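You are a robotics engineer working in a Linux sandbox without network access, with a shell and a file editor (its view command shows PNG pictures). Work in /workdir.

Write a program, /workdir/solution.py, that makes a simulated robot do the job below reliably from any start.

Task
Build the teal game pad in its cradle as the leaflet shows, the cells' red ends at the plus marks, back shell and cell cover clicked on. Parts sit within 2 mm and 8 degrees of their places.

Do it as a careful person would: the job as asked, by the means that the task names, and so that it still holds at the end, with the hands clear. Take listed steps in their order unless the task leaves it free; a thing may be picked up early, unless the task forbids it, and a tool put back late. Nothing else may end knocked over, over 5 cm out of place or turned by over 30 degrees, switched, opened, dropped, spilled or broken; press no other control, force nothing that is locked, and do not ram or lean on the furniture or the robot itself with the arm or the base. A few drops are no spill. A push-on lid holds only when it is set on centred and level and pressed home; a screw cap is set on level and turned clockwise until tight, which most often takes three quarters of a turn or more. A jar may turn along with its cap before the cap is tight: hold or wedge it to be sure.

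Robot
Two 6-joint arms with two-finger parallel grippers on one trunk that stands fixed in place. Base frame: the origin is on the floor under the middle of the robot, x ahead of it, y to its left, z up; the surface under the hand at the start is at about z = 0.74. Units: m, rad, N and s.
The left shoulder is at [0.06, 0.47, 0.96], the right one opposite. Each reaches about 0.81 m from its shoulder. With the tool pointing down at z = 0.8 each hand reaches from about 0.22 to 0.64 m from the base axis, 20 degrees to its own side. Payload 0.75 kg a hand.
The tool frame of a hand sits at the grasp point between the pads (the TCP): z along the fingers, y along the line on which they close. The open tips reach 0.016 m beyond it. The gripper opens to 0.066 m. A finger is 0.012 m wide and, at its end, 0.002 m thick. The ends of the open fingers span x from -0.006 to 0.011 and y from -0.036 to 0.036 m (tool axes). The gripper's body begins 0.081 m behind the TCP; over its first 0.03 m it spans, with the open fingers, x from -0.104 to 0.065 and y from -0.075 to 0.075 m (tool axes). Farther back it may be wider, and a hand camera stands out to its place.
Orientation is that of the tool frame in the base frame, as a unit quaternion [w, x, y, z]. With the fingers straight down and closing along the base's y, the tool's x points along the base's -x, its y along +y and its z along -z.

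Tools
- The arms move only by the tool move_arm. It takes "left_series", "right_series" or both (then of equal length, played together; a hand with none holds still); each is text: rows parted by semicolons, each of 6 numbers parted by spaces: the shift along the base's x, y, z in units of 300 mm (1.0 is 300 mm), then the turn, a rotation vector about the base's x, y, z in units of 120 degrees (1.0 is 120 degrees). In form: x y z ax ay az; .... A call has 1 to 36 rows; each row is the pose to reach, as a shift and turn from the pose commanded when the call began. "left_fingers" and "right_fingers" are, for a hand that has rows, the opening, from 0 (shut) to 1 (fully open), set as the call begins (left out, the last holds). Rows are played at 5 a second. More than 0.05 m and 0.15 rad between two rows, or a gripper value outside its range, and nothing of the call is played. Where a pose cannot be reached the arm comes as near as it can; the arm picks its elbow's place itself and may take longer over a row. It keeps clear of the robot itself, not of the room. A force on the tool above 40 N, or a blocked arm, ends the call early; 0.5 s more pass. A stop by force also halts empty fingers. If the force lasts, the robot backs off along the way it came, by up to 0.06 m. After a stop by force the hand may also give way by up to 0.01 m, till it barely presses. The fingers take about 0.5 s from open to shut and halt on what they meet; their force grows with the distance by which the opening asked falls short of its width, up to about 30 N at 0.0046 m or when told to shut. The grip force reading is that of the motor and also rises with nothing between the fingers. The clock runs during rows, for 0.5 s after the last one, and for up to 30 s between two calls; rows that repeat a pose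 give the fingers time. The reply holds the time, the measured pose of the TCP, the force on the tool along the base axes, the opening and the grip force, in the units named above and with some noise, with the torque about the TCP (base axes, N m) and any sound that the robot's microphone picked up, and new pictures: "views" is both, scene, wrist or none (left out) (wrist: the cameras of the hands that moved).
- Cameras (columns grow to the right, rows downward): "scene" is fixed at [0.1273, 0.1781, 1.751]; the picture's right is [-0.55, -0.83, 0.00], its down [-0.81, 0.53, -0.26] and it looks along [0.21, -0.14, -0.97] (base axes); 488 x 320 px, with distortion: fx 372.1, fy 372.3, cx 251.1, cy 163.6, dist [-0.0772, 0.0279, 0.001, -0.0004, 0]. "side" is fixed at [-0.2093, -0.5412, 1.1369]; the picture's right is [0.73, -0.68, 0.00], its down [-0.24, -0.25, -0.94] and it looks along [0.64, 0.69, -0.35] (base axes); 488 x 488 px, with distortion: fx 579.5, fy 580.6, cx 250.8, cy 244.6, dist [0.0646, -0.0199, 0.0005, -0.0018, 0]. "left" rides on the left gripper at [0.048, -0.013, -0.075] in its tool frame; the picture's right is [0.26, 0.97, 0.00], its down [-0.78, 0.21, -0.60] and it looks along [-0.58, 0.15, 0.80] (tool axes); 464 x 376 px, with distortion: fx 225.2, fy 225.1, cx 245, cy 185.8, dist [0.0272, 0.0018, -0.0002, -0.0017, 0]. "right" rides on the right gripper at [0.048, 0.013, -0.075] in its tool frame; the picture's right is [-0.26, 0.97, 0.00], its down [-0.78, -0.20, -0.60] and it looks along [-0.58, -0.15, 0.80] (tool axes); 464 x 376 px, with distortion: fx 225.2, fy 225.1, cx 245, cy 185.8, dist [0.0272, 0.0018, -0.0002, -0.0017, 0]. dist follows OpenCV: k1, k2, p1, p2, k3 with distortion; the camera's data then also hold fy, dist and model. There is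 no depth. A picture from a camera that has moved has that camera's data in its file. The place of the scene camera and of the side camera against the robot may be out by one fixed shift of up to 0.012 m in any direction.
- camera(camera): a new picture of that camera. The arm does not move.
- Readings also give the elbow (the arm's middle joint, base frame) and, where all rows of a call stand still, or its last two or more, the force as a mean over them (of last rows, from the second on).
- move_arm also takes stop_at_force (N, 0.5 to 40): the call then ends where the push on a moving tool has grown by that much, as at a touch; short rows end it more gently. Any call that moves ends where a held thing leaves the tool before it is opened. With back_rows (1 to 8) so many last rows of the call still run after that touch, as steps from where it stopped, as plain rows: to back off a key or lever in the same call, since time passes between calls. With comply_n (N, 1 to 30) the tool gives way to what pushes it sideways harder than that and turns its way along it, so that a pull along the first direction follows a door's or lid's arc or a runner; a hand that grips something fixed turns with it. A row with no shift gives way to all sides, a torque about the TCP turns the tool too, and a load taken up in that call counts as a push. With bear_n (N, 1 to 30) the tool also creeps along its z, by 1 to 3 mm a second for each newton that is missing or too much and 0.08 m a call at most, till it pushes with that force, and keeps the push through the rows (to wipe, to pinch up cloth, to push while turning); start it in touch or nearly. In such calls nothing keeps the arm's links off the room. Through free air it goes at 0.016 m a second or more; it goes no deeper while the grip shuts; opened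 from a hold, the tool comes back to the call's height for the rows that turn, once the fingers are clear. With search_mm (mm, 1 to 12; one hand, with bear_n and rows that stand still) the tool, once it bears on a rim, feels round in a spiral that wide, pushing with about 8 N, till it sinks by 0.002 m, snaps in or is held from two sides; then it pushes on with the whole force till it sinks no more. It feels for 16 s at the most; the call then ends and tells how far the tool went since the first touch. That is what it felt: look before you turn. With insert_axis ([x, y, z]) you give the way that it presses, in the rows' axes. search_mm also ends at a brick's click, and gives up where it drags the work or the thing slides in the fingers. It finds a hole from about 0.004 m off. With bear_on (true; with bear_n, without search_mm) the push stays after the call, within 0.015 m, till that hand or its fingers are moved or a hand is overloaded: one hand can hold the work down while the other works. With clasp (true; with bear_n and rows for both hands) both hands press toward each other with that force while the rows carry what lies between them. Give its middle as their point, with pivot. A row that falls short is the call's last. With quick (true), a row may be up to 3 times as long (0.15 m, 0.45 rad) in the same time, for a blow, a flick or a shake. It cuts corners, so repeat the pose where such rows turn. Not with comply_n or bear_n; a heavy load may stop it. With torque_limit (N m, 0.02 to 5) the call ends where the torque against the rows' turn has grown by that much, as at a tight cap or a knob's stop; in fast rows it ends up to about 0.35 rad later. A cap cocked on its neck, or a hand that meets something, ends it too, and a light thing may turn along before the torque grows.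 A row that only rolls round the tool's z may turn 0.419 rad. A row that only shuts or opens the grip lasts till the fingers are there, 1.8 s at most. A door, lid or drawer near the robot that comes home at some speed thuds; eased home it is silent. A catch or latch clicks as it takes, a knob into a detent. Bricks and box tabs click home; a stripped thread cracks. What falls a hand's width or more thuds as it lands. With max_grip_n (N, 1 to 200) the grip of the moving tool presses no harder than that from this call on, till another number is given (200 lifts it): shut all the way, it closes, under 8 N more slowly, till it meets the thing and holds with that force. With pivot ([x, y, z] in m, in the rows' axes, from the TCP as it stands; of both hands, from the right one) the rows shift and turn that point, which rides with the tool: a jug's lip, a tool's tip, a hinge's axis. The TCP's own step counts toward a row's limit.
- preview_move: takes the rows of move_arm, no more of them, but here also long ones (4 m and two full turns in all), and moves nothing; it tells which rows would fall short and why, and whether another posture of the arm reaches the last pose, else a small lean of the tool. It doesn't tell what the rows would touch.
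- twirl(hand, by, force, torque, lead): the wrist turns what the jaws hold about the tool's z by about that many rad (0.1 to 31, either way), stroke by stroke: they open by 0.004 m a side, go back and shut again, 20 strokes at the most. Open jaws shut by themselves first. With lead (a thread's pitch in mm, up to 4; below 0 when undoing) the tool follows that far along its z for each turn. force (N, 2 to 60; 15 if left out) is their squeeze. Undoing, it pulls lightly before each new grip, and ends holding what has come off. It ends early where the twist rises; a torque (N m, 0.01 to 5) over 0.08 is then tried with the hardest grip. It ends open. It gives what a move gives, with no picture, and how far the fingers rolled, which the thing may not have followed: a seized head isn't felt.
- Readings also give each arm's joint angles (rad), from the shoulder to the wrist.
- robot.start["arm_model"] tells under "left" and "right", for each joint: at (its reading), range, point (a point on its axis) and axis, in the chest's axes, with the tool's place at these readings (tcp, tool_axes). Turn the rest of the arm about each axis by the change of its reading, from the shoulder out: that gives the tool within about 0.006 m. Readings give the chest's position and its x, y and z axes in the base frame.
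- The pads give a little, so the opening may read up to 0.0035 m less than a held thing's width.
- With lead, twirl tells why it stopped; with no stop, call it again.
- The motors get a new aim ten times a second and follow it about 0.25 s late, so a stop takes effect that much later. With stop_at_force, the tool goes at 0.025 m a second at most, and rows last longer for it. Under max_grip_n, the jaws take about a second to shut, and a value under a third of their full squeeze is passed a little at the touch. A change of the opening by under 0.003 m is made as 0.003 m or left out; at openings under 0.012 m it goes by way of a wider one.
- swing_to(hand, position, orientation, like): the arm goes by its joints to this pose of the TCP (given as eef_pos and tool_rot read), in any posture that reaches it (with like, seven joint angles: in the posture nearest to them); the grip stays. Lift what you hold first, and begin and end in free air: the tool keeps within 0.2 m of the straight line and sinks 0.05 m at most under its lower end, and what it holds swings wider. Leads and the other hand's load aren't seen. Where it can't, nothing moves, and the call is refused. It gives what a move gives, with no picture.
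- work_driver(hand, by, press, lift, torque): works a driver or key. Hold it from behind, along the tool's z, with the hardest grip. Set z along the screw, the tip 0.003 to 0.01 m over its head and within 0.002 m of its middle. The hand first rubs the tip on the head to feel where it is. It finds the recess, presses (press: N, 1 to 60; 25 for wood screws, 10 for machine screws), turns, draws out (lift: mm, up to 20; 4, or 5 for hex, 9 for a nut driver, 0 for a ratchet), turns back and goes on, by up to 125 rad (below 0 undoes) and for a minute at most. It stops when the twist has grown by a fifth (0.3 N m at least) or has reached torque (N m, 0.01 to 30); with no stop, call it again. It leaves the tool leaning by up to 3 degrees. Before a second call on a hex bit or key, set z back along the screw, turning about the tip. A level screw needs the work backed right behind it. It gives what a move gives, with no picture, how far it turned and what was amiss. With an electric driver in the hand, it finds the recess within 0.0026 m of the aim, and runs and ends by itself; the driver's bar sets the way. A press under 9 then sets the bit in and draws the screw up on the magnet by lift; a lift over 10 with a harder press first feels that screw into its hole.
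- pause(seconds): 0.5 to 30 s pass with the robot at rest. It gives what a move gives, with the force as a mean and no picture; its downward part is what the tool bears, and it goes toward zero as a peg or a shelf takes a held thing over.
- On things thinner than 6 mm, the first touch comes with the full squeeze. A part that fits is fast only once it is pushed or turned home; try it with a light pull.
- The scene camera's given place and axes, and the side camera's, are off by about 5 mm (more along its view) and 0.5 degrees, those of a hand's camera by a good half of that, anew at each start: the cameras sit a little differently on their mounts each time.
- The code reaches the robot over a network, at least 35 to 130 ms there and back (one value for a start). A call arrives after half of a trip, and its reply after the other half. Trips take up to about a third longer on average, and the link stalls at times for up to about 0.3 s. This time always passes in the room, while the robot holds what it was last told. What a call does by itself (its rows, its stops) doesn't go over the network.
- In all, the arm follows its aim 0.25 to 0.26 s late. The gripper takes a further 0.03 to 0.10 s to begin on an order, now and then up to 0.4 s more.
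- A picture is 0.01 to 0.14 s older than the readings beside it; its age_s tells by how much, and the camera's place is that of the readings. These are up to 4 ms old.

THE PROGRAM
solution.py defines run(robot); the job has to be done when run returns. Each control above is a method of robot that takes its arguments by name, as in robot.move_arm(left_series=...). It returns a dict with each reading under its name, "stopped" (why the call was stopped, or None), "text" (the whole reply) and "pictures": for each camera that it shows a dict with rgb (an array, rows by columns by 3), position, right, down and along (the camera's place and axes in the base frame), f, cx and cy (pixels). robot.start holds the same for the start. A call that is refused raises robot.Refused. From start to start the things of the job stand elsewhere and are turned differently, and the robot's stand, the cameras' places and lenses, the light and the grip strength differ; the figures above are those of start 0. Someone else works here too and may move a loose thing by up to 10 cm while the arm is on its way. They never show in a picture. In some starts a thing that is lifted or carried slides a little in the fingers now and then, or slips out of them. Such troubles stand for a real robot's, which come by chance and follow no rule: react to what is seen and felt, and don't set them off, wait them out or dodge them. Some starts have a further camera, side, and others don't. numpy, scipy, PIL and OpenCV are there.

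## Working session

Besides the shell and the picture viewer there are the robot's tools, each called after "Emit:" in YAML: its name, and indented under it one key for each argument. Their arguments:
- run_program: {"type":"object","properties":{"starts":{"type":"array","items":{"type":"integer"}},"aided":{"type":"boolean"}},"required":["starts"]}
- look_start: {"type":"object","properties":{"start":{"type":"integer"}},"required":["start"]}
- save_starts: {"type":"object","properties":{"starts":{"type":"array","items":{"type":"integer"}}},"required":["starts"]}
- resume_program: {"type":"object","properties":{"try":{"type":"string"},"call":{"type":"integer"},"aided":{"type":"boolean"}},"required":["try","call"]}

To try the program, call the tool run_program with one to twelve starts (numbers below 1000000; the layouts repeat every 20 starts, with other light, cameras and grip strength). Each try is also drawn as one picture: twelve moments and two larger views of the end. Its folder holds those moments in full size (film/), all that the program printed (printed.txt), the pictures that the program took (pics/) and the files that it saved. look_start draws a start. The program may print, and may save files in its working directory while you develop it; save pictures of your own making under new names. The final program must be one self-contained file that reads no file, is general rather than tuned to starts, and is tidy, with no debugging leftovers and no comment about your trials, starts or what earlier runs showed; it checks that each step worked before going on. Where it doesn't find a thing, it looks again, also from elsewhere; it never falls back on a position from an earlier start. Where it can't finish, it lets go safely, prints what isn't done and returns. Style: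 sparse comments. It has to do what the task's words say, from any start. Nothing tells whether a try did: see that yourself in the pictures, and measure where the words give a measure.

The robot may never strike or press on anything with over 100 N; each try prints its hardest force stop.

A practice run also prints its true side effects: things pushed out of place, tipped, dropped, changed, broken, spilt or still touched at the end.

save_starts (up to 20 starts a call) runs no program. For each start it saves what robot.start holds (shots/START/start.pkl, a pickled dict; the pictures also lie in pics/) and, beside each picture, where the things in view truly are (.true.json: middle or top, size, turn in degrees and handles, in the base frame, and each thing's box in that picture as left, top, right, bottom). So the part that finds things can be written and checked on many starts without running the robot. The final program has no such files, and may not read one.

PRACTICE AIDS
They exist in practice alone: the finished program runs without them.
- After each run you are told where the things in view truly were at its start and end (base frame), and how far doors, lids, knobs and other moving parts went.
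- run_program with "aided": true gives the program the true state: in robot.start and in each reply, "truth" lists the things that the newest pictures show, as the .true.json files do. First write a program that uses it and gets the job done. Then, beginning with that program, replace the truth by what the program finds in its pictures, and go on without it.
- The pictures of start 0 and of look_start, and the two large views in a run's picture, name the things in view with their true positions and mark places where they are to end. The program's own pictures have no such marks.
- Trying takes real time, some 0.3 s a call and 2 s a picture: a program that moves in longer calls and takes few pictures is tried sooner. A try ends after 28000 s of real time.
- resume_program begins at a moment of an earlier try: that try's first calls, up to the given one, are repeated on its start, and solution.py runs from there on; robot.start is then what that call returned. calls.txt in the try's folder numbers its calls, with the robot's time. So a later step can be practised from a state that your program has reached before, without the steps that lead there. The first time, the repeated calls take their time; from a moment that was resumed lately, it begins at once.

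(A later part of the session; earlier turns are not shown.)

```bash
cd /workdir; cat src/h_search.py
```

```text
# ---------------------------------------------------------------- search

# Ranges of hue, chroma and value; glare leaves the first two as they are.
COLOURS = {'orange': (17, 27, 75, 255, 150, 999), 'purple': (268, 278, 42, 120, 100, 200), 'pink': (-26, -16, 60, 135, 150, 999),
           'white': (20, 70, 3, 26, 195, 999), 'grey': (-20, 50, 0, 13, 140, 185), 'black': (0, 360, 0, 5, 0, 52),
           'brass': (38, 50, 65, 255, 95, 999), 'yellow': (45, 54, 70, 255, 110, 999), 'red': (-8, 10, 55, 255, 80, 999),
           'green': (118, 146, 22, 62, 55, 115), 'holder': (32, 46, 15, 30, 150, 200), 'pad': (25, 70, 3, 20, 165, 205),
           'teal': (172, 180, 32, 100, 75, 145), 'mat': (212, 228, 17, 31, 70, 105)}
MAT_COLOUR = np.array([67, 76, 92])
PITCH = 2.0
BENCH = np.stack(np.meshgrid(np.arange(150, 850, PITCH), np.arange(-580, 540, PITCH), indexing='ij'), -1)


def shade_at(way):
    """How dark the hand's shadow may make a spot that lies this far from the camera."""
    return np.clip((way ** 2).sum(-1) / 205 ** 2, 0.5, 1)


def likeness(colours, name, shade=1.0):
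    h0, h1, c0, c1, v0, v1 = COLOURS[name]
    c0, v0 = c0 * shade, v0 * shade
    hue, chroma, value = np.moveaxis(colours, -1, 0)
    off_hue = np.sin(np.radians(np.minimum(abs((hue - (h0 + h1) / 2 + 180) % 360 - 180) - (h1 - h0) / 2, 90)))
    misses = (off_hue * chroma / (9 - 6 * shade + 0.015 * chroma), np.maximum(c0 - chroma, chroma - c1) / (3 + 0.08 * chroma),
              np.maximum(v0 - value, value - v1) / (10 + 0.2 * value))
    return np.exp(-0.5 * sum(np.maximum(miss, 0) ** 2 for miss in misses))


def balance(views, mat):
    """Sets each view's gains so that the mat has its standard colour."""
    points = BENCH[::5, ::5][(abs(BENCH[::5, ::5] - mat) < MAT / 2 - 30).all(2)]
    points, logs = np.c_[points, np.full(len(points), TABLE)], {}
    for view in views:
        pixels = view.pixels(points)
        shown = view.clear(pixels) & (unit(points - view.pose[:3, 3]) @ view.pose[:3, 2] > 0.5)
        logs[view] = np.log(sample(view.smooth, pixels)[shown] + 1)
    for view in views:
        usual = np.vstack([own for other, own in logs.items() if other.arm is view.arm])
        cast = np.ptp(usual - np.log(MAT_COLOUR), axis=1)
        usual = np.median(usual[cast < np.percentile(cast, 15) + 0.1], 0)
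        alike = logs[view][np.ptp(logs[view] - usual, axis=1) < 0.25]
        view.gain = (MAT_COLOUR / np.exp(np.median(alike, 0) if len(alike) > 40 else usual)).astype(np.float32)


def bench_cells(points):
    at = np.clip(np.round((points[..., :2] - BENCH[0, 0]) / PITCH), 0, np.array(BENCH.shape[:2]) - 1).astype(int)
    return at[..., 0], at[..., 1]


def footprint(thing, margin):
    cells = np.zeros(BENCH.shape[:2], np.uint8)
    cells[bench_cells(carry(thing.pose, thing.kind.shape.skin[0]))] = 1
    return cv2.dilate(cells, np.ones((2 * int(margin / PITCH) + 1,) * 2)) > 0


def ground(things):
    """For each cell of the bench, the height of what a part would lie on."""
    heights = np.zeros(BENCH.shape[:2], np.uint8)
    for thing in things:
        points = carry(thing.pose, thing.kind.shape.skin[0])
        np.maximum.at(heights, bench_cells(points), np.maximum(points[:, 2] - TABLE, 0).round().astype(np.uint8))
    return TABLE + cv2.medianBlur(heights, 13)


def mosaic(views, colour, height):
    """For each cell of the bench, how well the views agree that the colour lies there at this height."""
    size = BENCH.shape[1::-1]
    coarse = cv2.resize(BENCH, (size[0] // 5, size[1] // 5))
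    coarse = np.dstack([coarse, cv2.resize(height + np.zeros(BENCH.shape[:2]), coarse.shape[1::-1])])
    total, weights = np.zeros(BENCH.shape[:2]), np.full(BENCH.shape[:2], 1e-3)
    for view in views:
        way = view.pose[:3, 3] - coarse
        weight = unit(way)[..., 2] ** 6 * 200 ** 2 / (way ** 2).sum(-1) * (way @ view.pose[:3, 2] < -30)
        pixels = cv2.resize(view.pixels(coarse).astype(np.float32), size)
        weight = cv2.resize(weight, size)
        used = weight > 0.002
        used[used] = view.clear(pixels[used])
        total[used] += weight[used] * likeness(view.colours(pixels)[used], colour, cv2.resize(shade_at(way), size)[used])
        weights[used] += weight[used]
    return (total / weights).astype(np.float32)


def peaks(response, count, apart):
    """The cells of the highest peaks."""
    top = (response == cv2.dilate(response, np.ones((2 * int(apart / PITCH) + 1,) * 2))) & (response > 0.08)
    return np.argwhere(top)[np.argsort(-response[top])[:count]]


def plan_view(shape, T):
    """For each colour that the shape shows from above: its cells, its height and the cells round about."""
    points, colours = carry(T, shape.skin[0]), np.array([p.colour for p in shape.prisms])[shape.skin[2] - 1]
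    half = int(np.linalg.norm(points[:, :2], axis=1).max() / PITCH) + 6
    top = np.full((2 * half + 1,) * 2, -1)
    order = np.argsort(points[:, 2])
    top[tuple(np.round(points[order, :2] / PITCH).astype(int).T + half)] = order
    near = cv2.dilate((top >= 0).astype(np.uint8), cv2.getStructuringElement(cv2.MORPH_ELLIPSE, (9, 9))) > 0
    return {name: (own, points[top[own], 2].mean(), near & ~own)
            for name in COLOURS if (own := (top >= 0) & (colours[top] == name)).sum() > 0.12 * (top >= 0).sum()}


def screens(things, thing):
    """The shapes and poses of the other things that may hide this one."""
    return [(other.kind.shape, other.pose) for other in things if other is not thing and other.kind is not CRADLE
            and np.linalg.norm(other.middle - thing.middle) < other.kind.shape.radius + thing.kind.shape.radius + 25]


def paint(picture, shape, T, others=()):
    """How well the picture has the shape's colours where the shape would show."""
    points, normals, numbers = (a[:600] for a in shape.skin)
    eye = carry(inverse(T), picture.pose[:3, 3])
    weight = np.maximum((normals * unit(eye - points)).sum(1), 0) * (0.25 + np.maximum(normals @ T[2, :3], 0) ** 2)
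    pixels = picture.pixels(carry(T, points))
    weight *= picture.clear(pixels) & ~shape.hides(points + 0.7 * normals, eye)
    for other, U in others:
        weight *= ~other.hides(carry(inverse(U) @ T, points), carry(inverse(U), picture.pose[:3, 3]))
    colours, names = picture.colours(pixels), np.array([p.colour for p in shape.prisms])[numbers - 1]
    heights = points @ T[2, :3]
    shade = np.where(heights < heights.max() - 0.5, 0.5, 1) * shade_at(eye - points)
    shares = [(np.sqrt(weight[own].sum()), np.average(likeness(colours[own], name, shade[own]), 0, weight[own]))
              for name in COLOURS if weight[own := names == name].sum() > 2]
    return np.average([share for _, share in shares], weights=[size for size, _ in shares]) if shares else 0.0


def ranked(views, middle, radius, others):
    """The views that show the spot, the best first."""
    points = middle + 0.7 * radius * about(Z, np.arange(8) * np.pi / 4)[..., 0]

    def worth(view):
        eye = view.pose[:3, 3]
        shown = view.clear(view.pixels(points)) & ((points - eye) @ view.pose[:3, 2] > 30)
        for other, U in others:
            shown &= ~other.hides(carry(inverse(U), points), carry(inverse(U), eye))
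        return shown.mean() ** 2 * (eye - middle)[2] ** 0.5 / np.linalg.norm(eye - middle) ** 1.5

    worths = np.array([worth(view) for view in views])
    return [views[k] for k in np.argsort(-worths) if worths[k] > 0.3 * worths.max()]


def looseness(kind, T, across, height, tilt, yaw):
    """A prior for a fit that keeps a round part from rolling about its own axis."""
    prior = doubt(across, height, tilt, yaw)
    prior[3:, 3:] += (kind.turns == ROUND or kind is CROSS) * 1e5 * np.outer(T[:3, 2], T[:3, 2])
    return prior


@dataclass
class Find:
    score: float
    thing: Thing
    sightings: list

    @property
    def evidence(self):
        return sum(seen.evidence for seen in self.sightings)


def examine(views, kind, guess, others, height=1.5, tilt=0.7):
    """Fits a guess in several views and tells how well they bear out the pose that they agree on."""
    loose, T, information, sightings = looseness(kind, guess, 6, height, tilt, 10), guess, np.zeros((6, 6)), []
    for view in views:
        start = sweep(view, kind.shape, T, 3, others)[1]
        seen = fit(view, kind.shape, start, loose, (3, 2, 1.5, 1), others, T)
        sightings.append(seen)
        weight = trust(seen) * seen.support ** 2
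        information += weight
        T = nudged(T, np.linalg.solve(information + 0.1 * loose, weight @ difference(seen.pose, T)))
    tight, scores = looseness(kind, T, 0.5, 0.5, 0.3, 1.5), []
    for view in views:
        seen = fit(view, kind.shape, T, tight, (1.5, 1), others)
        scores.append(seen.support * np.sqrt(paint(view, kind.shape, seen.pose, others)))
    return Find(np.mean(sorted(scores)[len(scores) // 4:]) * min(1, 0.6 + 0.2 * len(scores)), Thing(kind, T), sightings)


def end_for_end(thing):
    middle = thing.kind.shape.middle
    return thing.pose @ turned(X, 180, middle) @ pose(-middle)


def overlap(thing, other):
    points, normals, _ = (a[:600] for a in thing.kind.shape.skin)
    T = inverse(other.pose) @ lifted(thing.pose, 2.5 * (other.kind is FRONT))
    return (other.kind.shape.inside(carry(T, points - 0.6 * normals)) > 0).mean() > 0.15


def likely_spots(views, kind, rests, level, area, count):
    """Where the bench has the colours of the part: for each spot the poses that could lie there."""
    shape, images, poses, responses = kind.shape, {}, [], []
    for rest in rests:
        for yaw in np.arange(0, 360 / (kind.turns if abs(rest[2, 2]) > 0.999 else 1), np.clip(300 / shape.radius, 6, 20)):
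            poses.append(turned(Z, yaw) @ rest)
            matches = [np.zeros(area.shape, np.float32)]
            for name, (own, height, beside) in plan_view(shape, poses[-1]).items():
                if name not in images:
                    images[name] = mosaic(views, name, level + 0.9 * height)
                matches.append(cv2.filter2D(images[name], -1, own / own.sum() - beside / beside.sum()))
            responses.append(np.clip(255 * area * sum(matches) / max(len(matches) - 1, 1), 0, 255).astype(np.uint8))
    reach = 1 if len(rests) == 1 else round(0.7 * shape.radius / PITCH)
    responses, spots = np.pad(responses, ((0, 0), (reach, reach), (reach, reach))), []
    shifts = PITCH * (np.argwhere(np.ones((2 * reach + 1,) * 2)) - reach)
    for row, column in peaks(responses.max(0)[reach:-reach, reach:-reach] / 255, count, 0.8 * shape.radius):
        there = responses[:, row:row + 2 * reach + 1, column:column + 2 * reach + 1].reshape(len(poses), -1)
        spots.append([shifted(poses[k], np.r_[BENCH[row, column] + shifts[there[k].argmax()], np.broadcast_to(level, area.shape)[row, column]])
                      for k in np.flatnonzero(there.max(1) > (0.8 if shape.radius > 20 else 0.55) * there.max())])
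    return spots


def leanings(T):
    """Poses in which a flat thing at T may lean on something."""
    for axis, degrees in ((X, 0), (X, 11), (X, -11), (X, 24), (X, -24), (Y, 9), (Y, -9)):
        yield lifted(T @ turned(axis, degrees), (24 if axis is X else 60) * abs(np.sin(np.radians(degrees))))


def settled(thing):
    """The pose nearest to the thing's in which it lies the usual way on its level."""
    kind = thing.kind
    T = turned(Z, heading(thing.pose @ inverse(kind.rests[0]))) @ lifted(kind.rests[0], kind.level)
    return shifted(T, (thing.middle - carry(T, kind.shape.middle)) * (1, 1, 0))


def agreement(views, shape, T, others):
    """A quick measure of how well the views bear out a guess."""
    checks = [(view, *sweep(view, shape, T, 4, others)) for view in views[:3]]
    return np.mean([edges * np.sqrt(paint(view, shape, U, others)) for view, edges, U in checks])


def promise(views, kind, guesses, things, anyhow):
    """A quick test of the guesses for one spot: (merit, the guesses in order, the views and the things that screen it)."""
    shape = kind.shape
    if anyhow:
        relief = Relief(things, guesses[0][:3, 3])
        guesses += [lifted(T, rise) for T in guesses if (rise := relief.footing(shape, T)) > 3]
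    thing = Thing(kind, guesses[0])
    if kind is BOARD:
        guesses = [U for T in guesses for U in leanings(T)]
    others = screens(things, thing)
    good = ranked(views, thing.middle, shape.radius, others)[:4]
    if not good:
        return 0.0, [], good, others
    swept = [T for _, T in sorted((sweep(good[0], shape, T, 4 + shape.radius / 8, others) for T in guesses), key=lambda item: -item[0])]
    return agreement(good, shape, swept[0], others), swept, good, others


def search(views, kind, things, area, anyhow=False):
    """The likeliest places of a kind of part, the best first; the area weighs each cell of the bench.

    It looks for parts that lie the usual way on their level, or else for those that lie anyhow and on anything."""
    shape, found = kind.shape, []
    rests, level = (kind.rests, ground(things)) if anyhow else (kind.rests[:1], kind.level)
    spots = likely_spots(views, kind, rests, level, area, 4 if shape.radius > 60 else 12 if shape.radius > 20 else 40)
    for _, guesses, good, others in sorted((promise(views, kind, spot, things, anyhow) for spot in spots), key=lambda item: -item[0])[:7]:
        if anyhow:
            guesses = sorted(guesses[:45], key=lambda T: -agreement(good, shape, T, others))
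        rivals = []
        for T in guesses[:min(6 + 4 * anyhow, 1 + len(guesses) // 5 + 3 * anyhow)]:
            raised = carry(T, shape.corners)[:, 2].min() > kind.level + 1
            rivals.append(examine(good, kind, T, others, *((8, 8) if raised or kind is BOARD else (1.5, 0.7))))
            if rivals[-1].score < 0.15:
                break
        if anyhow and rivals:
            best = max(rivals, key=lambda find: find.score ** 0.1 * find.evidence)
            twins = (best.thing.pose, end_for_end(best.thing)) if kind in SMALL_KEYS else ()
            rivals = [best, *(examine(good, kind, T, others, 3, 8) for T in twins)]
        found += rivals
    for find in found:
        sunk = max(TABLE - 3.5 - carry(find.thing.pose, shape.corners)[:, 2].min(), 0)
        find.score *= area[bench_cells(find.thing.middle)] * (0.92 if kind.tumble(find.thing.pose) > FALLEN else 1) / (1 + sunk / 8)
    return assign(found, things, lambda kind: len(found))


def assign(finds, things, wanted):
    """The best of the finds that leave each other and the things room, as many of each kind as are wanted."""
    chosen = []
    for find in sorted(finds, key=lambda find: -find.score):
        kind, taken = find.thing.kind, [other.thing for other in chosen]
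        if sum(other.kind is kind for other in taken) < wanted(kind) and not any(
                overlap(find.thing, other) for other in things + taken):
            chosen.append(find)
    return chosen


def search_area(mat, things):
    """How likely a loose part is in each cell: most on the mat, but for its stud, and less round about."""
    x, y = np.moveaxis(BENCH - mat, -1, 0)
    area = np.select([(x < -260) | (x > 300) | (y < -500) | (y > 400) | (BENCH[..., 0] < TRUNK + 12),
                      (x > 210) | (y > 335) | (y < -430), y < -335, np.hypot(x - 180, y + 305) < 9], [0, 0.7, 0.9, 0.65], 1)
    for thing in things:
        if thing.kind is not BOARD:
            area[bench_cells(carry(thing.pose, thing.kind.shape.skin[0]))] = 0
    return area


def find_mat(views):
    """The middle of the blue mat and a map of where it lies bare."""
    bare = mosaic(views, 'mat', TABLE)
    response = cv2.blur(bare, tuple(int(side / PITCH) | 1 for side in MAT[::-1]), borderType=cv2.BORDER_CONSTANT)
    return BENCH[np.unravel_index(response.argmax(), response.shape)], bare


def needed(kind):
    return sum(step.kind is kind for step in STEPS)


def find_parts(views, mat, things, groups):
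    """Finds the parts group by group; the kinds of one group compete for the places."""
    finds = []
    for group in groups:
        known = things + [find.thing for find in finds]
        area = search_area(mat, known)
        rivals = [find for kind in group for find in search(views, kind, known, area) if find.score > 0.25]
        finds += assign(rivals, known, needed)
        for kind in group:  # dev
            trace('found', kind.name, *[f"{f.score:.2f}{'*' if any(f is g for g in finds) else ''}@{f.thing.middle.round().astype(int)}" for f in rivals if f.thing.kind is kind][:needed(kind) + 2])  # dev
    return finds
```

```bash
cd /workdir; cat src/e_parts.py; cat src/b_arm.py
```

```text
# ---------------------------------------------------------------- parts

ROUND = 24
MAKESHIFT = 15
KEY_HOLES = {'pink': (-57.5, 0), 'orange': (-43, 14.5), 'purple': (-28.5, 0), 'white': (-43, -14.5)}
OUTLINE, HOLLOW = rect(176, 60, corner=16.5), rect(170.8, 54.8, corner=13.9)


@dataclass
class Grip:
    """Two faces to pinch: the point between them, the line across, and how far the tips should pass the point.

    A grip that costs MAKESHIFT or more only brings a part within better reach."""
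    centre: tuple
    across: np.ndarray
    width: float
    reach: float
    cost: float = 0.0


@dataclass(eq=False)
class Kind:
    """A kind of part; it looks the same after a 1/turns turn about its z."""
    name: str
    shape: Shape
    turns: int = 1
    grips: tuple = ()
    squeeze: float = 30.0
    down: tuple = (0, 0, -1)
    level: float = TABLE

    @property
    def clarity(self):
        """The least support at which a fit counts; glossy black parts show faint edges."""
        return 0.27 if self.shape.prisms[0].colour == 'black' else 0.37

    @cached_property
    def symmetries(self):
        return np.array([turned(Z, 360 * k / self.turns) for k in range(self.turns)])

    def tumble(self, T):
        """By how many degrees it is turned over from the way in which it usually lies."""
        return angle(T[2, :3] @ self.symmetries[:, :3, :3], -np.array(self.down)).min()

    @cached_property
    def rests(self):
        """The poses in which it lies steady on a level plane through the origin, the usual one first."""
        centre = self.shape.centroid
        hull = ConvexHull(self.shape.corners - centre)
        tipped = unit(hull.equations[:, None, :3] + 0.08 * np.vstack([np.eye(3), -np.eye(3)]))
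        steady = (tipped @ hull.points[hull.vertices].T).max(2).min(1) > -hull.equations[:, 3] - 0.01
        faces, found = sorted(hull.equations[steady], key=lambda face: -face[:3] @ self.down), []
        for *down, depth in faces:
            down = (np.hypot(*down[:2]), 0, down[2]) if self.turns == ROUND else down
            if depth > 1.32 * faces[0][3] and all(angle(S[:3, :3] @ down, -R[2, :3]) > 9 for R in found for S in self.symmetries):
                R = Rotation.align_vectors(-Z, down)[0].as_matrix()
                found.append(pose(-depth * Z - R @ centre, R))
        return found

    @cached_property
    def grasps(self):
        """Tool poses in the part's frame, with their widths and costs."""
        found = []
        for grip, sign in itertools.product(self.grips, (1, -1)):
            across, down = sign * grip.across, unit(grip.across * grip.across[2] - Z)
            fingers = on_fingers(FINGER_SKIN, grip.width + 2.4).reshape(-1, 3)
            for R, back in itertools.product(about(across, np.radians(np.arange(0, 360, 6))), (0, 0.3, 0.6, 0.9)):
                R = np.c_[np.cross(across, R @ down), across, R @ down]
                G = pose(grip.centre - R @ (TIP - Z * grip.reach * (1 - back)), R)
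                tight = [self.shape.inside(carry(G, fingers + Z * room)).any() for room in (0.8, 1.6, 2.4)]
                if not tight[0]:
                    found.append((G, grip.width, grip.cost + 1.5 * back + 2 * back ** 2 + 1.3 * sum(tight)))
        return [np.array(column) for column in zip(*found)]


def front_shell():
    holes = [disc(12.4, *at) for at in KEY_HOLES.values()] + [plus(28.6, 10.3, 43)]
    holes += [rect(11.7, 7.7, x, -10) for x in (-12, 12)]
    wall = np.vstack([[(-57.1, 30)], np.roll(OUTLINE, -7, 0), [(57.1, 30), (57.1, 27.4)],
                      np.roll(HOLLOW, -7, 0)[::-1], [(-57.1, 27.4)]])
    prisms = [Prism(OUTLINE, -2.4, 0, 'teal', holes), Prism(OUTLINE, 0, 1.8, 'teal', [HOLLOW]),
              Prism(wall, 1.8, 10.5, 'teal'), Prism(rect(69.8, 2.6, 0, 28.7), 1.8, 10.5, 'teal'),
              Prism(rect(6, 6, -43), 0, 11.3, 'teal'), Prism(rect(6, 6, 0, -10), 0, 11.3, 'teal')]
    for side in (-1, 1):
        prisms += [Prism(disc(19, 74.5 * side), 0, 6.6, 'teal', [disc(14.4, 74.5 * side)]),
                   Prism(disc(7.6, 16 * side, 19.5), 0, 12.9, 'teal'), Prism(disc(3.6, 16 * side, 19.5), 12.9, 18.9, 'teal')]
    return Kind('front shell', Shape(*prisms, spacing=1.5))


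def round_key(colour):
    shape = Shape(Prism(disc(11.1), 0, 6, colour), Prism(disc(15.1), 6, 7.1, colour), Prism(disc(10.9), 7.1, 14.5, colour))
    grips = Grip((0, 0, 12), Y, 10.9, 3), Grip((0, 0, 0.5), Y, 11.1, 4, 3), Grip((0, 0, 8), Y, 15.1, 3, 3)
    return Kind(colour + ' key', shape, ROUND, grips)


def contact_pad(name, outline, dots, turns, grips):
    prisms = [Prism(disc(4.9, *at), 2.9, 3.9, 'black') for at in dots]
    return Kind(name, Shape(Prism(outline, 0, 3.9, 'pad', [rect(6.6, 6.6)]), *prisms), turns, grips, 10, level=TABLE + 14)


def circuit_board():
    prisms = [Prism(rect(126, 48, corner=3.5), 0, 1.6, 'green', [disc(4.8, x, 19.5) for x in (-16, 16)]),
              Prism(rect(56.2, 37.6, 0, -3.25), 1.6, 3.7, 'holder'),
              Prism(rect(14.4, 14.4, -46.1), 1.6, 2.6, 'black'), Prism(rect(15.6, 17.8, 52.1), 1.6, 4.2, 'steel')]
    for side in (-1, 1):
        prisms += [Prism(rect(2.4, 37.6, 26.9 * side, -3.25), 1.6, 12.85, 'holder'),
                   Prism(plus(9.5, 2.6, 35.1, 8.8 * side - 3.25), 0.6, 1.6, 'holder')]
        prisms += [Prism(rect(5.9, 2.4, 18 * side, 17.6 * k - 3.25), 3.7, 10.5, 'holder') for k in (-1, 0, 1)]
    grips = [Grip((0, y, 9), X, 56.2, 4, cost) for y, cost in ((-3.25, 0.3), (-11, 1.5), (3, 0), (9, 0.3))]
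    grips += [Grip((x, -3.25, 8.5), Y, 37.6, 4, 3) for x in (-22.5, 22.5)]
    return Kind('board', Shape(*prisms, spacing=1.5), 1, grips)


FRONT = front_shell()
PLATE = Prism(rect(199, 83.1), -14.6, -9.9, 'wood')
CRADLE = Kind('cradle', Shape(PLATE, *[Prism(rect(24, 70, x), -9.9, 2, 'wood') for x in (-80, 80)], spacing=4))
CRADLED = Shape(*FRONT.shape.prisms, PLATE, spacing=1.5)
KEYS = {colour: round_key(colour) for colour in KEY_HOLES}
MENU = Kind('menu key', Shape(Prism(rect(10.8, 6.7), 0, 5.2, 'grey'), Prism(rect(14.1, 10.05), 5.2, 6.4, 'grey'),
                              Prism(rect(11.3, 7.35), 6.4, 13.5, 'grey')), 2,
            (Grip((0, 0, 11.2), Y, 7.35, 3), Grip((0, 0, 11.2), X, 11.3, 3), Grip((0, 0, 0), Y, 6.7, 3.5, 2), Grip((0, 0, 0), X, 10.8, 3.5, 2),
             Grip((0, 0, 7), Y, 10.05, 3, 3), Grip((0, 0, 7), X, 14.1, 3, 3)))
SMALL_KEYS = (*KEYS.values(), MENU)
CROSS = Kind('cross key', Shape(Prism(plus(27.2, 9), 0, 6, 'black'), Prism(disc(34.1), 6, 7.1, 'black'),
                                Prism(disc(25.6), 7.1, 14.5, 'black'), Prism(rect(5.95, 5.95), 14.5, 17.3, 'black')), 4,
             [Grip((0, 0, 13), spin(Z * a) @ Y, 25.6, 2.8) for a in np.arange(6) * np.pi / 12] + [Grip((0, 0, 2), Y, 27.2, 3, 1)])
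MOTOR = Kind('motor', Shape(Prism(disc(13.6), 0, 17, 'steel'), Prism(disc(3), 17, 18.3, 'steel', drawn='none'),
                            Prism(disc(12.5), 18.3, 23.9, 'brass')), ROUND, (Grip((0, 0, 16), Y, 13.6, 4), Grip((0, 0, 8), Y, 13.6, 4, 1)))
SHOULDER = Kind('shoulder key', Shape(Prism(rect(31.7, 6.9, 0, 3.1), 0, 14.2, 'black'), Prism(rect(21.4, 3.7, 0, -2.2), 1.8, 8.2, 'black'),
                                      Prism(rect(26.6, 1.7, 0, -4.9), 0, 8.2, 'black')), 1,
                (*(Grip((0, y, 11), X, 31.7, 3.5, y - 3.3) for y in (3.3, 4.4, 5.5)), Grip((0, 1.5, 9), X, 31.7, 2.5, 3),
                 Grip((0, 3.1, 12.4), Y, 6.9, 2.6, 3.5)))
SQUARE = contact_pad('square pad', rect(42, 42, corner=10.4), [(14.5, 0), (0, 14.5), (-14.5, 0), (0, -14.5)], 4,
                     (Grip((0, 0, 2.2), Y, 42, 2.4),))
NARROW = contact_pad('narrow pad', rect(38, 15.1, corner=4.4), [(12, 0), (-12, 0)], 2,
                     (Grip((0, 0, 2.2), Y, 15.1, 3), Grip((0, 0, 2.2), X, 38, 3, 1)))
BOARD = circuit_board()
CELL = Kind('cell', Shape(Prism(disc(14.15), -24.3, 15, 'yellow'), Prism(disc(14.15), 15, 24.3, 'red'),
                          Prism(disc(5), 24.3, 25.3, 'steel', drawn='none')), ROUND,
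            [Grip((0, 0, z), Y, 14.15, 3, abs(z) / 8) for z in (0, -5, 5)], down=(1, 0, 0))
BACK = Kind('back shell', Shape(Prism(OUTLINE, 0, 21.6, 'teal', [HOLLOW]), Prism(OUTLINE, 21.6, 24, 'teal', [rect(57.6, 43.6)], 'top'),
                                Prism(HOLLOW, -3, 0, 'teal', [rect(168, 52, corner=12.5)], 'none'), spacing=1.5), 2,
            [Grip((x, 0, 19), Y, 60, 6, abs(x) / 20) for x in (0, -20, 20)]
            + [Grip((58.4, y, 22), X, 59.2, 5, 3) for y in (0, -8, 8)]
            + [Grip((66, 0, 20), spin(X * tilt) @ Y, 60 + 10 * abs(tilt), 6, MAKESHIFT + 30 * abs(tilt)) for tilt in (0, -0.17, 0.17)], 20)
COVER = Kind('cover', Shape(Prism(rect(56.6, 42.6), 0, 2.2, 'black', drawn='none'),
                            Prism(rect(63, 49, corner=4.6), 2.2, 9.3, 'black'), spacing=1.5), 2,
             [Grip((x, 0, 7), Y, 49, 3, abs(x) / 8) for x in (0, -10, 10)], 20)


@dataclass(eq=False)
class Step:
    """A part's seat in the front shell's frame, how far it slides in, and whether it is loose, tight or snaps.

    It is steered by its base, goes in corner first by the tilt, and may be let go as far above the seat as the slack says.
    The kinds that it hides are looked over first."""
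    kind: Kind
    seat: np.ndarray
    stroke: float
    fit: str = 'loose'
    base: Kind = FRONT
    slack: float = 0.0
    tilt: float = 0.0
    hides: tuple = ()

    @property
    def margins(self):
        """How far the part may be off its seat."""
        tilts = {SHOULDER: (11, 6), CELL: (6, 7.5)}.get(self.kind, (6, 6))
        return np.r_[1.6, 1.6, 1 if self.fit == 'tight' else 1.5, np.radians([*tilts, 6])]

    def goals(self, shell, arm):
        return lifted(shell @ self.seat @ self.kind.symmetries @ turned(Y, arm.sign * self.tilt), self.slack)

    def nearest_seat(self, local):
        return min(self.seat @ self.kind.symmetries, key=lambda seat: np.linalg.norm(difference(seat, local)[3:]))


STEPS = [*(Step(KEYS[colour], pose((*at, -6)), 6, slack=0.7) for colour, at in KEY_HOLES.items()),
         *(Step(MENU, pose((x, -10, -5.2)), 5.2) for x in (-12, 12)), Step(CROSS, pose((43, 0, -6)), 6),
         *(Step(MOTOR, pose((x, 0, 0)), 6.6, 'tight') for x in (-74.5, 74.5)),
         *(Step(SHOULDER, pose((x, 30.9, 1.5)), 12, slack=3.2, tilt=10.5) for x in (-46, 46)),
         Step(SQUARE, pose((-43, 0, 8.5)), 4.5, hides=(*SMALL_KEYS, CROSS, MOTOR, SHOULDER)),
         Step(SQUARE, pose((43, 0, 8.5)), 3), Step(NARROW, pose((0, -10, 8.5)), 4.5),
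         Step(BOARD, pose((0, 0, 12.9)), 6, hides=(SQUARE, NARROW, MOTOR, SHOULDER)),
         *(Step(CELL, turned(Y, 90, (-0.5, y, 23.7)), 8, 'snap', BOARD) for y in (5.55, -12.05)),
         Step(BACK, pose((0, 0, 10.5)), 3, 'snap', hides=(BOARD, MOTOR)),
         Step(COVER, pose((0, 0, 32.3)), 2.2, 'snap', BACK)]


@dataclass(eq=False)
class Thing:
    """A part with its pose, which is also kept in the shell's frame once it is there, and the least score at which it passes as seated."""
    kind: Kind
    pose: np.ndarray
    step: Step = None
    local: np.ndarray = None
    sure: bool = True
    least: float = 0.47

    @property
    def middle(self):
        return carry(self.pose, self.kind.shape.middle)


# ---------------------------------------------------------------- arms

UPPER_ARM, ELBOW_BEND, FOREARM, HAND = np.hypot(300, 60), np.arctan2(60, 300), 300.0, 199.8
LOWEST = np.array([-3.0, -1.5, 0.42, -2.9, 0.2, -3.05])
HIGHEST = np.array([3.0, 1.21, 2.9, 2.9, 2.15, 3.05])
STIFFNESS = np.array([165, 280, 450, 50, 160, 15]) * 1000.0
FULL_GAP = 66.0
SAFE_HEIGHT = 803.0
DRIFT_STEP = np.repeat([3, 0.015], 3)
DOWN = np.diag([-1.0, 1.0, -1.0])


class Setback(Exception):
    """Something went otherwise than planned; the step is tried anew."""


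def about(axis, angles):
    return Rotation.from_rotvec(np.multiply.outer(np.ravel(angles), axis)).as_matrix().reshape(np.shape(angles) + (3, 3))


def aimed(at, yaw=0.0, lean=0.0):
    """A tool pose with the fingers down, leaning away from the camera's side, turned about the vertical."""
    return pose(at, spin(Z * np.radians(yaw)) @ spin(-Y * np.radians(lean)) @ DOWN)


class Arm:
    """One arm: its kinematics with their calibration, and moves that allow for sag and friction."""

    def __init__(self, robot, side):
        self.robot, self.side = robot, side
        self.sign = -1 if side == 'left' else 1
        self.shoulder = np.array([60.0, -470.0 * self.sign, 960.0])
        along = unit([-0.577, -0.1528 * self.sign, 0.8024])
        right = unit(np.cross(along, Z))
        self.nominal_mount = pose((48.2, 12.7 * self.sign, -74.7), np.c_[right, np.cross(along, right), along])
        self.mount = self.nominal_mount.copy()
        self.errors = np.zeros(6)
        self.encoder_bias = np.zeros(6)
        self.drift_doubt = 1.0
        self.home = aimed((270, -330 * self.sign, 960))
        self.mat = np.array([500.0, 0.0])
        self.opening = FULL_GAP
        self.load = self.hold = None
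        self.snaps = 0
        self.note(robot.start)
        self.lose_aim()

    def forward(self, q):
        q = np.moveaxis(np.asarray(q, float), -1, 0)
        base = about(Z, self.sign * q[0])
        forearm = base @ about(Y, q[1] + q[2])
        R = forearm @ about(Z, self.sign * q[3]) @ about(Y, q[4]) @ about(Z, self.sign * q[5])
        T = np.zeros(R.shape[:-2] + (4, 4))
        T[..., :3, :3], T[..., 3, 3] = R, 1
        T[..., :3, 3] = self.shoulder + base @ about(Y, q[1]) @ (60, 0, 300) + FOREARM * forearm[..., 2] + HAND * R[..., 2]
        return T

    def backward(self, T):
        wrist = T[..., :3, 3] - HAND * T[..., :3, 2] - self.shoulder
        yaw = np.arctan2(wrist[..., 1], wrist[..., 0])
        cosine = ((wrist ** 2).sum(-1) - UPPER_ARM ** 2 - FOREARM ** 2) / (2 * UPPER_ARM * FOREARM)
        elbow = np.arccos(np.clip(cosine, -1, 1))
        upper = (np.arctan2(np.hypot(wrist[..., 0], wrist[..., 1]), wrist[..., 2])
                 - np.arctan2(FOREARM * np.sin(elbow), UPPER_ARM + FOREARM * np.cos(elbow)))
        M = np.swapaxes(about(Z, yaw) @ about(Y, upper + elbow), -1, -2) @ T[..., :3, :3]
        return np.stack([self.sign * yaw, upper - ELBOW_BEND, elbow + ELBOW_BEND,
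                         self.sign * np.arctan2(M[..., 1, 2], M[..., 0, 2]), np.arccos(np.clip(M[..., 2, 2], -1, 1)),
                         self.sign * np.arctan2(M[..., 2, 1], -M[..., 2, 0])], -1)

    def tool_at(self, q):
        return self.forward(q + self.errors)

    def joints_for(self, T):
        return self.backward(T) - self.errors

    @property
    def tool(self):
        return self.tool_at(self.q)

    @staticmethod
    def play(q):
        """How far the joints sag behind their aim, and the half width of their friction bands."""
        forearm = np.sin(q[1] + q[2])
        lever = 0.6 * np.sin(q[1] + ELBOW_BEND) + 0.3 * forearm
        return (np.array([0, 7.2 + 26.7 * lever, 10.4 * forearm - 3.7, 0, 1, 0]) / 1000,
                np.array([2.5, 10 + 14.5 * lever, 5.8, 2.5, 2.9, 2.5]) / 1000)

    def note(self, reply):
        self.reply = reply
        self.snaps += 'snap' in str(reply.get('heard'))
        self.gap = 1000 * reply[self.side + '_finger_gap']
        self.force = np.array(reply[self.side + '_force'])
        encoders = np.delete(reply[self.side + '_joint angles'], 2)
        shot = (reply.get('pictures') or {}).get(self.side)
        self.picture = Picture(shot) if shot else None
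        if shot:
            self.q = self.backward(self.picture.read @ inverse(self.nominal_mount))
            self.encoder_bias += 0.3 * (self.q - encoders - self.encoder_bias)
            self.picture.q, self.picture.gap, self.picture.arm = self.q, self.gap, self
            self.picture.pose = self.tool @ self.mount
            mask_fingers(self.picture, self.mount, self.gap)
        else:
            self.q = encoders + self.encoder_bias
        return self.picture

    def swing(self, q):
        """Goes by the joints; this also makes the commanded pose known."""
        T = self.forward(q)
        turn = Rotation.from_matrix(T[:3, :3]).as_quat(scalar_first=True)
        self.note(self.robot.swing_to(hand=self.side, position=list(T[:3, 3] / 1000), orientation=list(turn),
                                      like=list(np.insert(q, 2, 0))))
        self.aim, self.astray, self.drift_doubt = np.array(q), False, 1.0

    def lose_aim(self):
        self.aim, self.astray = self.q - self.play(self.q)[0], True

    def bounded(self, q):
        """Keeps the shoulder off its stop; the tool tilts a little so that its tips stay in place."""
        if q[1] > HIGHEST[1]:
            tip, q, others = carry(self.forward(q), TIP), np.r_[q[0], HIGHEST[1], q[2:]], [0, 2, 4]
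            for _ in range(3):
                q[others] += np.clip(np.linalg.solve(self.jacobian(q, TIP)[:3, others], tip - carry(self.forward(q), TIP)), -0.1, 0.1)
        return q

    def leads(self, path):
        """The aims that bring the joints along the path."""
        sag, band = self.play(self.q)
        lead, before, aims = np.clip(self.aim + sag - self.q, -band, band), self.q, []
        for q in path:
            sag, band = self.play(q)
            lead = np.clip(lead + 10 * (q - before), -band, band)
            aims.append(q - sag + lead)
            before = q
        return aims

    def play_rows(self, aims, opening=None, look=False, **options):
        """Plays joint aims as rows, with more rows between those that lie too far apart."""
        rows, before = [], self.aim
        for aim in map(self.bounded, aims):
            for n in itertools.count(1):
                steps = before + np.outer(np.arange(n + 1) / n, aim - before)
                poses = self.forward(steps)
                if all((np.linalg.norm(difference(B, A).reshape(2, 3), axis=1) < (48, 0.147)).all()
                       for A, B in zip(poses, poses[1:])):
                    break
            rows += zip(steps[1:], poses[1:])
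            before = aim
        if opening is not None:
            self.opening = float(np.clip(opening, 0, FULL_GAP))
            options[self.side + '_fingers'] = self.opening / FULL_GAP
        while rows:
            batch, rows = rows[:36], rows[36:]
            start = self.forward(self.aim)
            scale = np.repeat([300, np.radians(120)], 3)
            options[self.side + '_series'] = ';'.join(
                ' '.join(f'{x:.7f}' for x in difference(T, start) / scale) for _, T in batch)
            self.note(self.robot.move_arm(views='wrist' if look and not rows else 'none', **options))
            self.aim = batch[-1][0]
            if self.reply['stopped'] or any('out of reach' in key for key in self.reply):
                trace('stopped', self.reply['stopped'], [v for k, v in self.reply.items() if 'of reach' in k])  # dev
                self.lose_aim()
                raise Setback(f"the {self.side} arm stopped: {self.reply['stopped'] or 'out of reach'}")

    def follow(self, path, rest=1, free=True, **options):
        """Moves along a path of joint angles; in free air it learns from where the arm ends up."""
        path = [self.bounded(q) for q in path]
        aims, before = self.leads(path), self.tool
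        self.play_rows(aims + aims[-1:] * rest, **options)
        record(self, path, free)  # dev
        self.drift_doubt += 0.03 + (0.03 * np.linalg.norm(difference(self.tool, before) * np.repeat([1, 200], 3))) ** 2
        if free:
            gain = min(self.drift_doubt / (self.drift_doubt + 0.25), 0.8)
            change = np.clip(gain * difference(self.forward(self.q), self.forward(path[-1])), -DRIFT_STEP, DRIFT_STEP)
            self.drift_doubt = 0.25 * gain
            self.aim = self.aim + np.linalg.solve(self.jacobian(self.aim), change)

    def stay(self, rows=1, **options):
        self.play_rows([self.aim] * rows, **options)

    def relax(self, **options):
        """Takes the push off without moving: the aim goes into the joints' friction bands.

        The shoulder's aim goes to the lower edge, lest the tool rise and take the shell along."""
        sag, band = self.play(self.q)
        lead = np.clip(self.aim + sag - self.q, -0.3 * band, 0.3 * band)
        lead[1] = band[1]
        self.play_rows([self.q - sag + lead] * 2, **options)

    def jacobian(self, q, point=(0, 0, 0)):
        here = self.forward(q) @ pose(point)
        return np.array([difference(T @ pose(point), here) for T in self.forward(q + 1e-5 * np.eye(6))]).T * 1e5

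    def push(self, newtons, **options):
        """Presses straight down with the fingertips, harder and harder, till something snaps."""
        rest, snaps, start = self.aim, self.snaps, self.tool @ pose(TIP)
        by_force = self.jacobian(self.q, TIP)[:3].T / STIFFNESS[:, None]
        outward, correction = unit((start[:3, 3] - self.shoulder) * (1, 1, 0)), 0.0
        for force in np.arange(7, newtons + 1, 4):
            aim = rest + by_force @ (correction * outward - force * Z)
            self.play_rows([*np.linspace(self.aim, aim, 5)[1:], aim, aim])
            trace('   push', force, correction, difference(self.tool @ pose(TIP), start)[:3] @ np.c_[outward, np.cross(Z, outward), Z], self.force @ np.c_[outward, np.cross(Z, outward), Z])  # dev
            correction += 0.3 * np.sign(self.force @ outward) * max(abs(self.force @ outward) - 4, 0)
            if self.snaps > snaps:
                break
        self.relax(**options)

    def line(self, T, step=12.0, start=None):
        """Joints along a straight way to T."""
        start = self.tool if start is None else start
        way = difference(T, start)
        n = int(max(np.linalg.norm(way[:3]) / step, np.linalg.norm(way[3:]) / 0.1)) + 1
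        return list(self.joints_for(np.array([nudged(start, way * (k + 1) / n) for k in range(n)])))

    def creep(self, tools):
        """Joints along a short way on which the wrist spares shoulder and elbow from turning back, which upsets the height."""
        path, weights = [self.q], np.array([1, 1, 0.5, 10, 10, 10])
        for T in tools:
            q = path[-1]
            way = difference(T @ pose(TIP), self.tool_at(q) @ pose(TIP))
            bounds = (-1, 0, min(0.6 - q[2], -1e-6), -1, -1, -1), (1, 1, 0, 1, 1, 1)
            path.append(q + lsq_linear(weights[:, None] * self.jacobian(q + self.errors, TIP), weights * way, bounds, 'bvls').x)
        return path[1:]

    def arc(self, q, start):
        """Joints along the way to q in joint space."""
        way = difference(self.tool_at(q), self.tool_at(start))
        n = int(max(np.linalg.norm(way[:3]) / 36, abs(q - start).max() / 0.125, np.linalg.norm(way[3:]) / 0.125)) + 1
        return [start + (q - start) * (k + 1) / n for k in range(n)]

    def go(self, T, step=6.0, **options):
        self.follow(self.line(T, step), **options)

    def headroom(self, T):
        """How far the hand and its load would be above the safe height."""
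        points = [BODY, on_fingers(finger_section(TIP[2]), FULL_GAP).reshape(-1, 3)]
        if self.load:
            points.append(carry(self.hold, self.load.kind.shape.corners))
        return carry(T, np.vstack(points))[:, 2].min() - SAFE_HEIGHT

    def travel(self, T, **options):
        """Up, across and down to T."""
        if self.astray:
            self.astray = False
            with contextlib.suppress(Setback):
                self.travel(self.home)
            self.astray = True
            self.swing(self.joints_for(self.home))
        up, over = (lifted(U, max(0, -self.headroom(U))) for U in (self.tool, T))
        path = self.line(up, 15)
        for q in self.arc(self.joints_for(over), path[-1]):
            U = self.tool_at(q)
            q[1] += min(0, self.headroom(U)) / np.linalg.norm(U[:2, 3] - self.shoulder[:2])
            path.append(q)
        self.follow(path + self.line(T, 12, over), **options)

    def holds(self, width):
        return width - 4.5 < self.gap < width + 1.5
```

```bash
cd /workdir; for r in runs/037_* runs/040_* runs/030_*; do echo "== $r"; cat $r/printed.txt | cut -c1-160 | awk '!s[$0]++' | head -12; done; head -5 runs/040_start90/calls.txt | cut -c1-250
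```

```text
== runs/037_start82
The game pad is built.
== runs/037_start83
motor: the motor is not in its seat
motor: the motor does not go in
motor: the motor does not sit right
shoulder key: the shoulder key does not go in
shoulder key: the shoulder key does not sit right
shoulder key: the shoulder key is not in its seat
shoulder key: the shoulder key slid in the fingers
Not done: shoulder key, shoulder key, square pad, square pad, narrow pad, board, cell, cell, back shell, cover, motor fully home, motor fully home
== runs/037_start84
The game pad is built.
== runs/037_start86
orange key: the right arm stopped: stopped in row 33 (right hand): the held thing left the tool; the commanded pose is now the measured one
orange key: the orange key is not where it was
The game pad is built.
== runs/037_start87
orange key: the grip on the orange key failed
board: the board slid in the fingers
back shell: the grip on the back shell failed
back shell: the left arm stopped: out of reach
The game pad is built.
== runs/037_start88
motor: the motor is not in its seat
square pad: the purple key is not in its seat
purple key: the purple key is not where it was
purple key: the purple key slid in the fingers
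The game pad is built.
== runs/040_start89
cross key: the cross key is not where it was
motor: the motor slid in the fingers
The game pad is built.
== runs/040_start90
purple key: the right arm stopped: stopped in row 5 (right hand): the held thing left the tool; the commanded pose is now the measured one
square pad: the left arm stopped: stopped in row 9 (left hand): the held thing left the tool; the commanded pose is now the measured one
square pad: no square pad is to be seen
square pad: the square pad cannot be reached
Not done: square pad, narrow pad, board, cell, cell, back shell, cover
== runs/040_start91
purple key: the grip on the purple key failed
The game pad is built.
== runs/040_start92
square pad: the right arm stopped: stopped in row 36 (right hand): the held thing left the tool; the commanded pose is now the measured one
The game pad is built.
== runs/040_start95
square pad: the left arm stopped: stopped in row 23 (left hand): the held thing left the tool; the commanded pose is now the measured one
The game pad is built.
== runs/040_start96
motor: the motor slid in the fingers
shoulder key: the shoulder key is not where it was
shoulder key: the grip on the shoulder key failed
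shoulder key: the shoulder key slid in the fingers
square pad: the white key does not sit right
white key: the white key slid in the fingers
square pad: the motor does not sit right
square pad: the pink key is not in its seat
pink key: the grip on the pink key failed
pink key: the pink key cannot be reached
Not done: pink key, square pad, square pad, narrow pad, board, cell, cell, back shell, cover
== runs/030_start614
square pad: the purple key does not sit right
purple key: the purple key is not where it was
purple key: no purple key is to be seen
Not done: purple key, square pad, square pad, narrow pad, board, cell, cell, back shell, cover
real 1661 cpu 172 sim 1739.2 MB 693
== runs/030_start76
menu key: the menu key slid in the fingers
The game pad is built.
real 2193 cpu 196 sim 1788.0 MB 684
== runs/030_start77
The game pad is built.
real 2230 cpu 178 sim 1706.7 MB 529
== runs/030_start78
The game pad is built.
real 2197 cpu 171 sim 1779.4 MB 680
== runs/030_start79
orange key: the orange key is not where it was
shoulder key: the shoulder key slid in the fingers
square pad: the right arm stopped: stopped in row 20 (right hand): the held thing left the tool; the commanded pose is now the measured one
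The game pad is built.
real 2561 cpu 194 sim 1981.5 MB 577
== runs/030_start80
orange key: the orange key is not where it was
The game pad is built.
real 1984 cpu 174 sim 1655.4 MB 801
1 1.9 s swing_to
2 3.4 s swing_to
3 5.0 s move_arm
4 7.2 s move_arm
5 9.2 s move_arm
```

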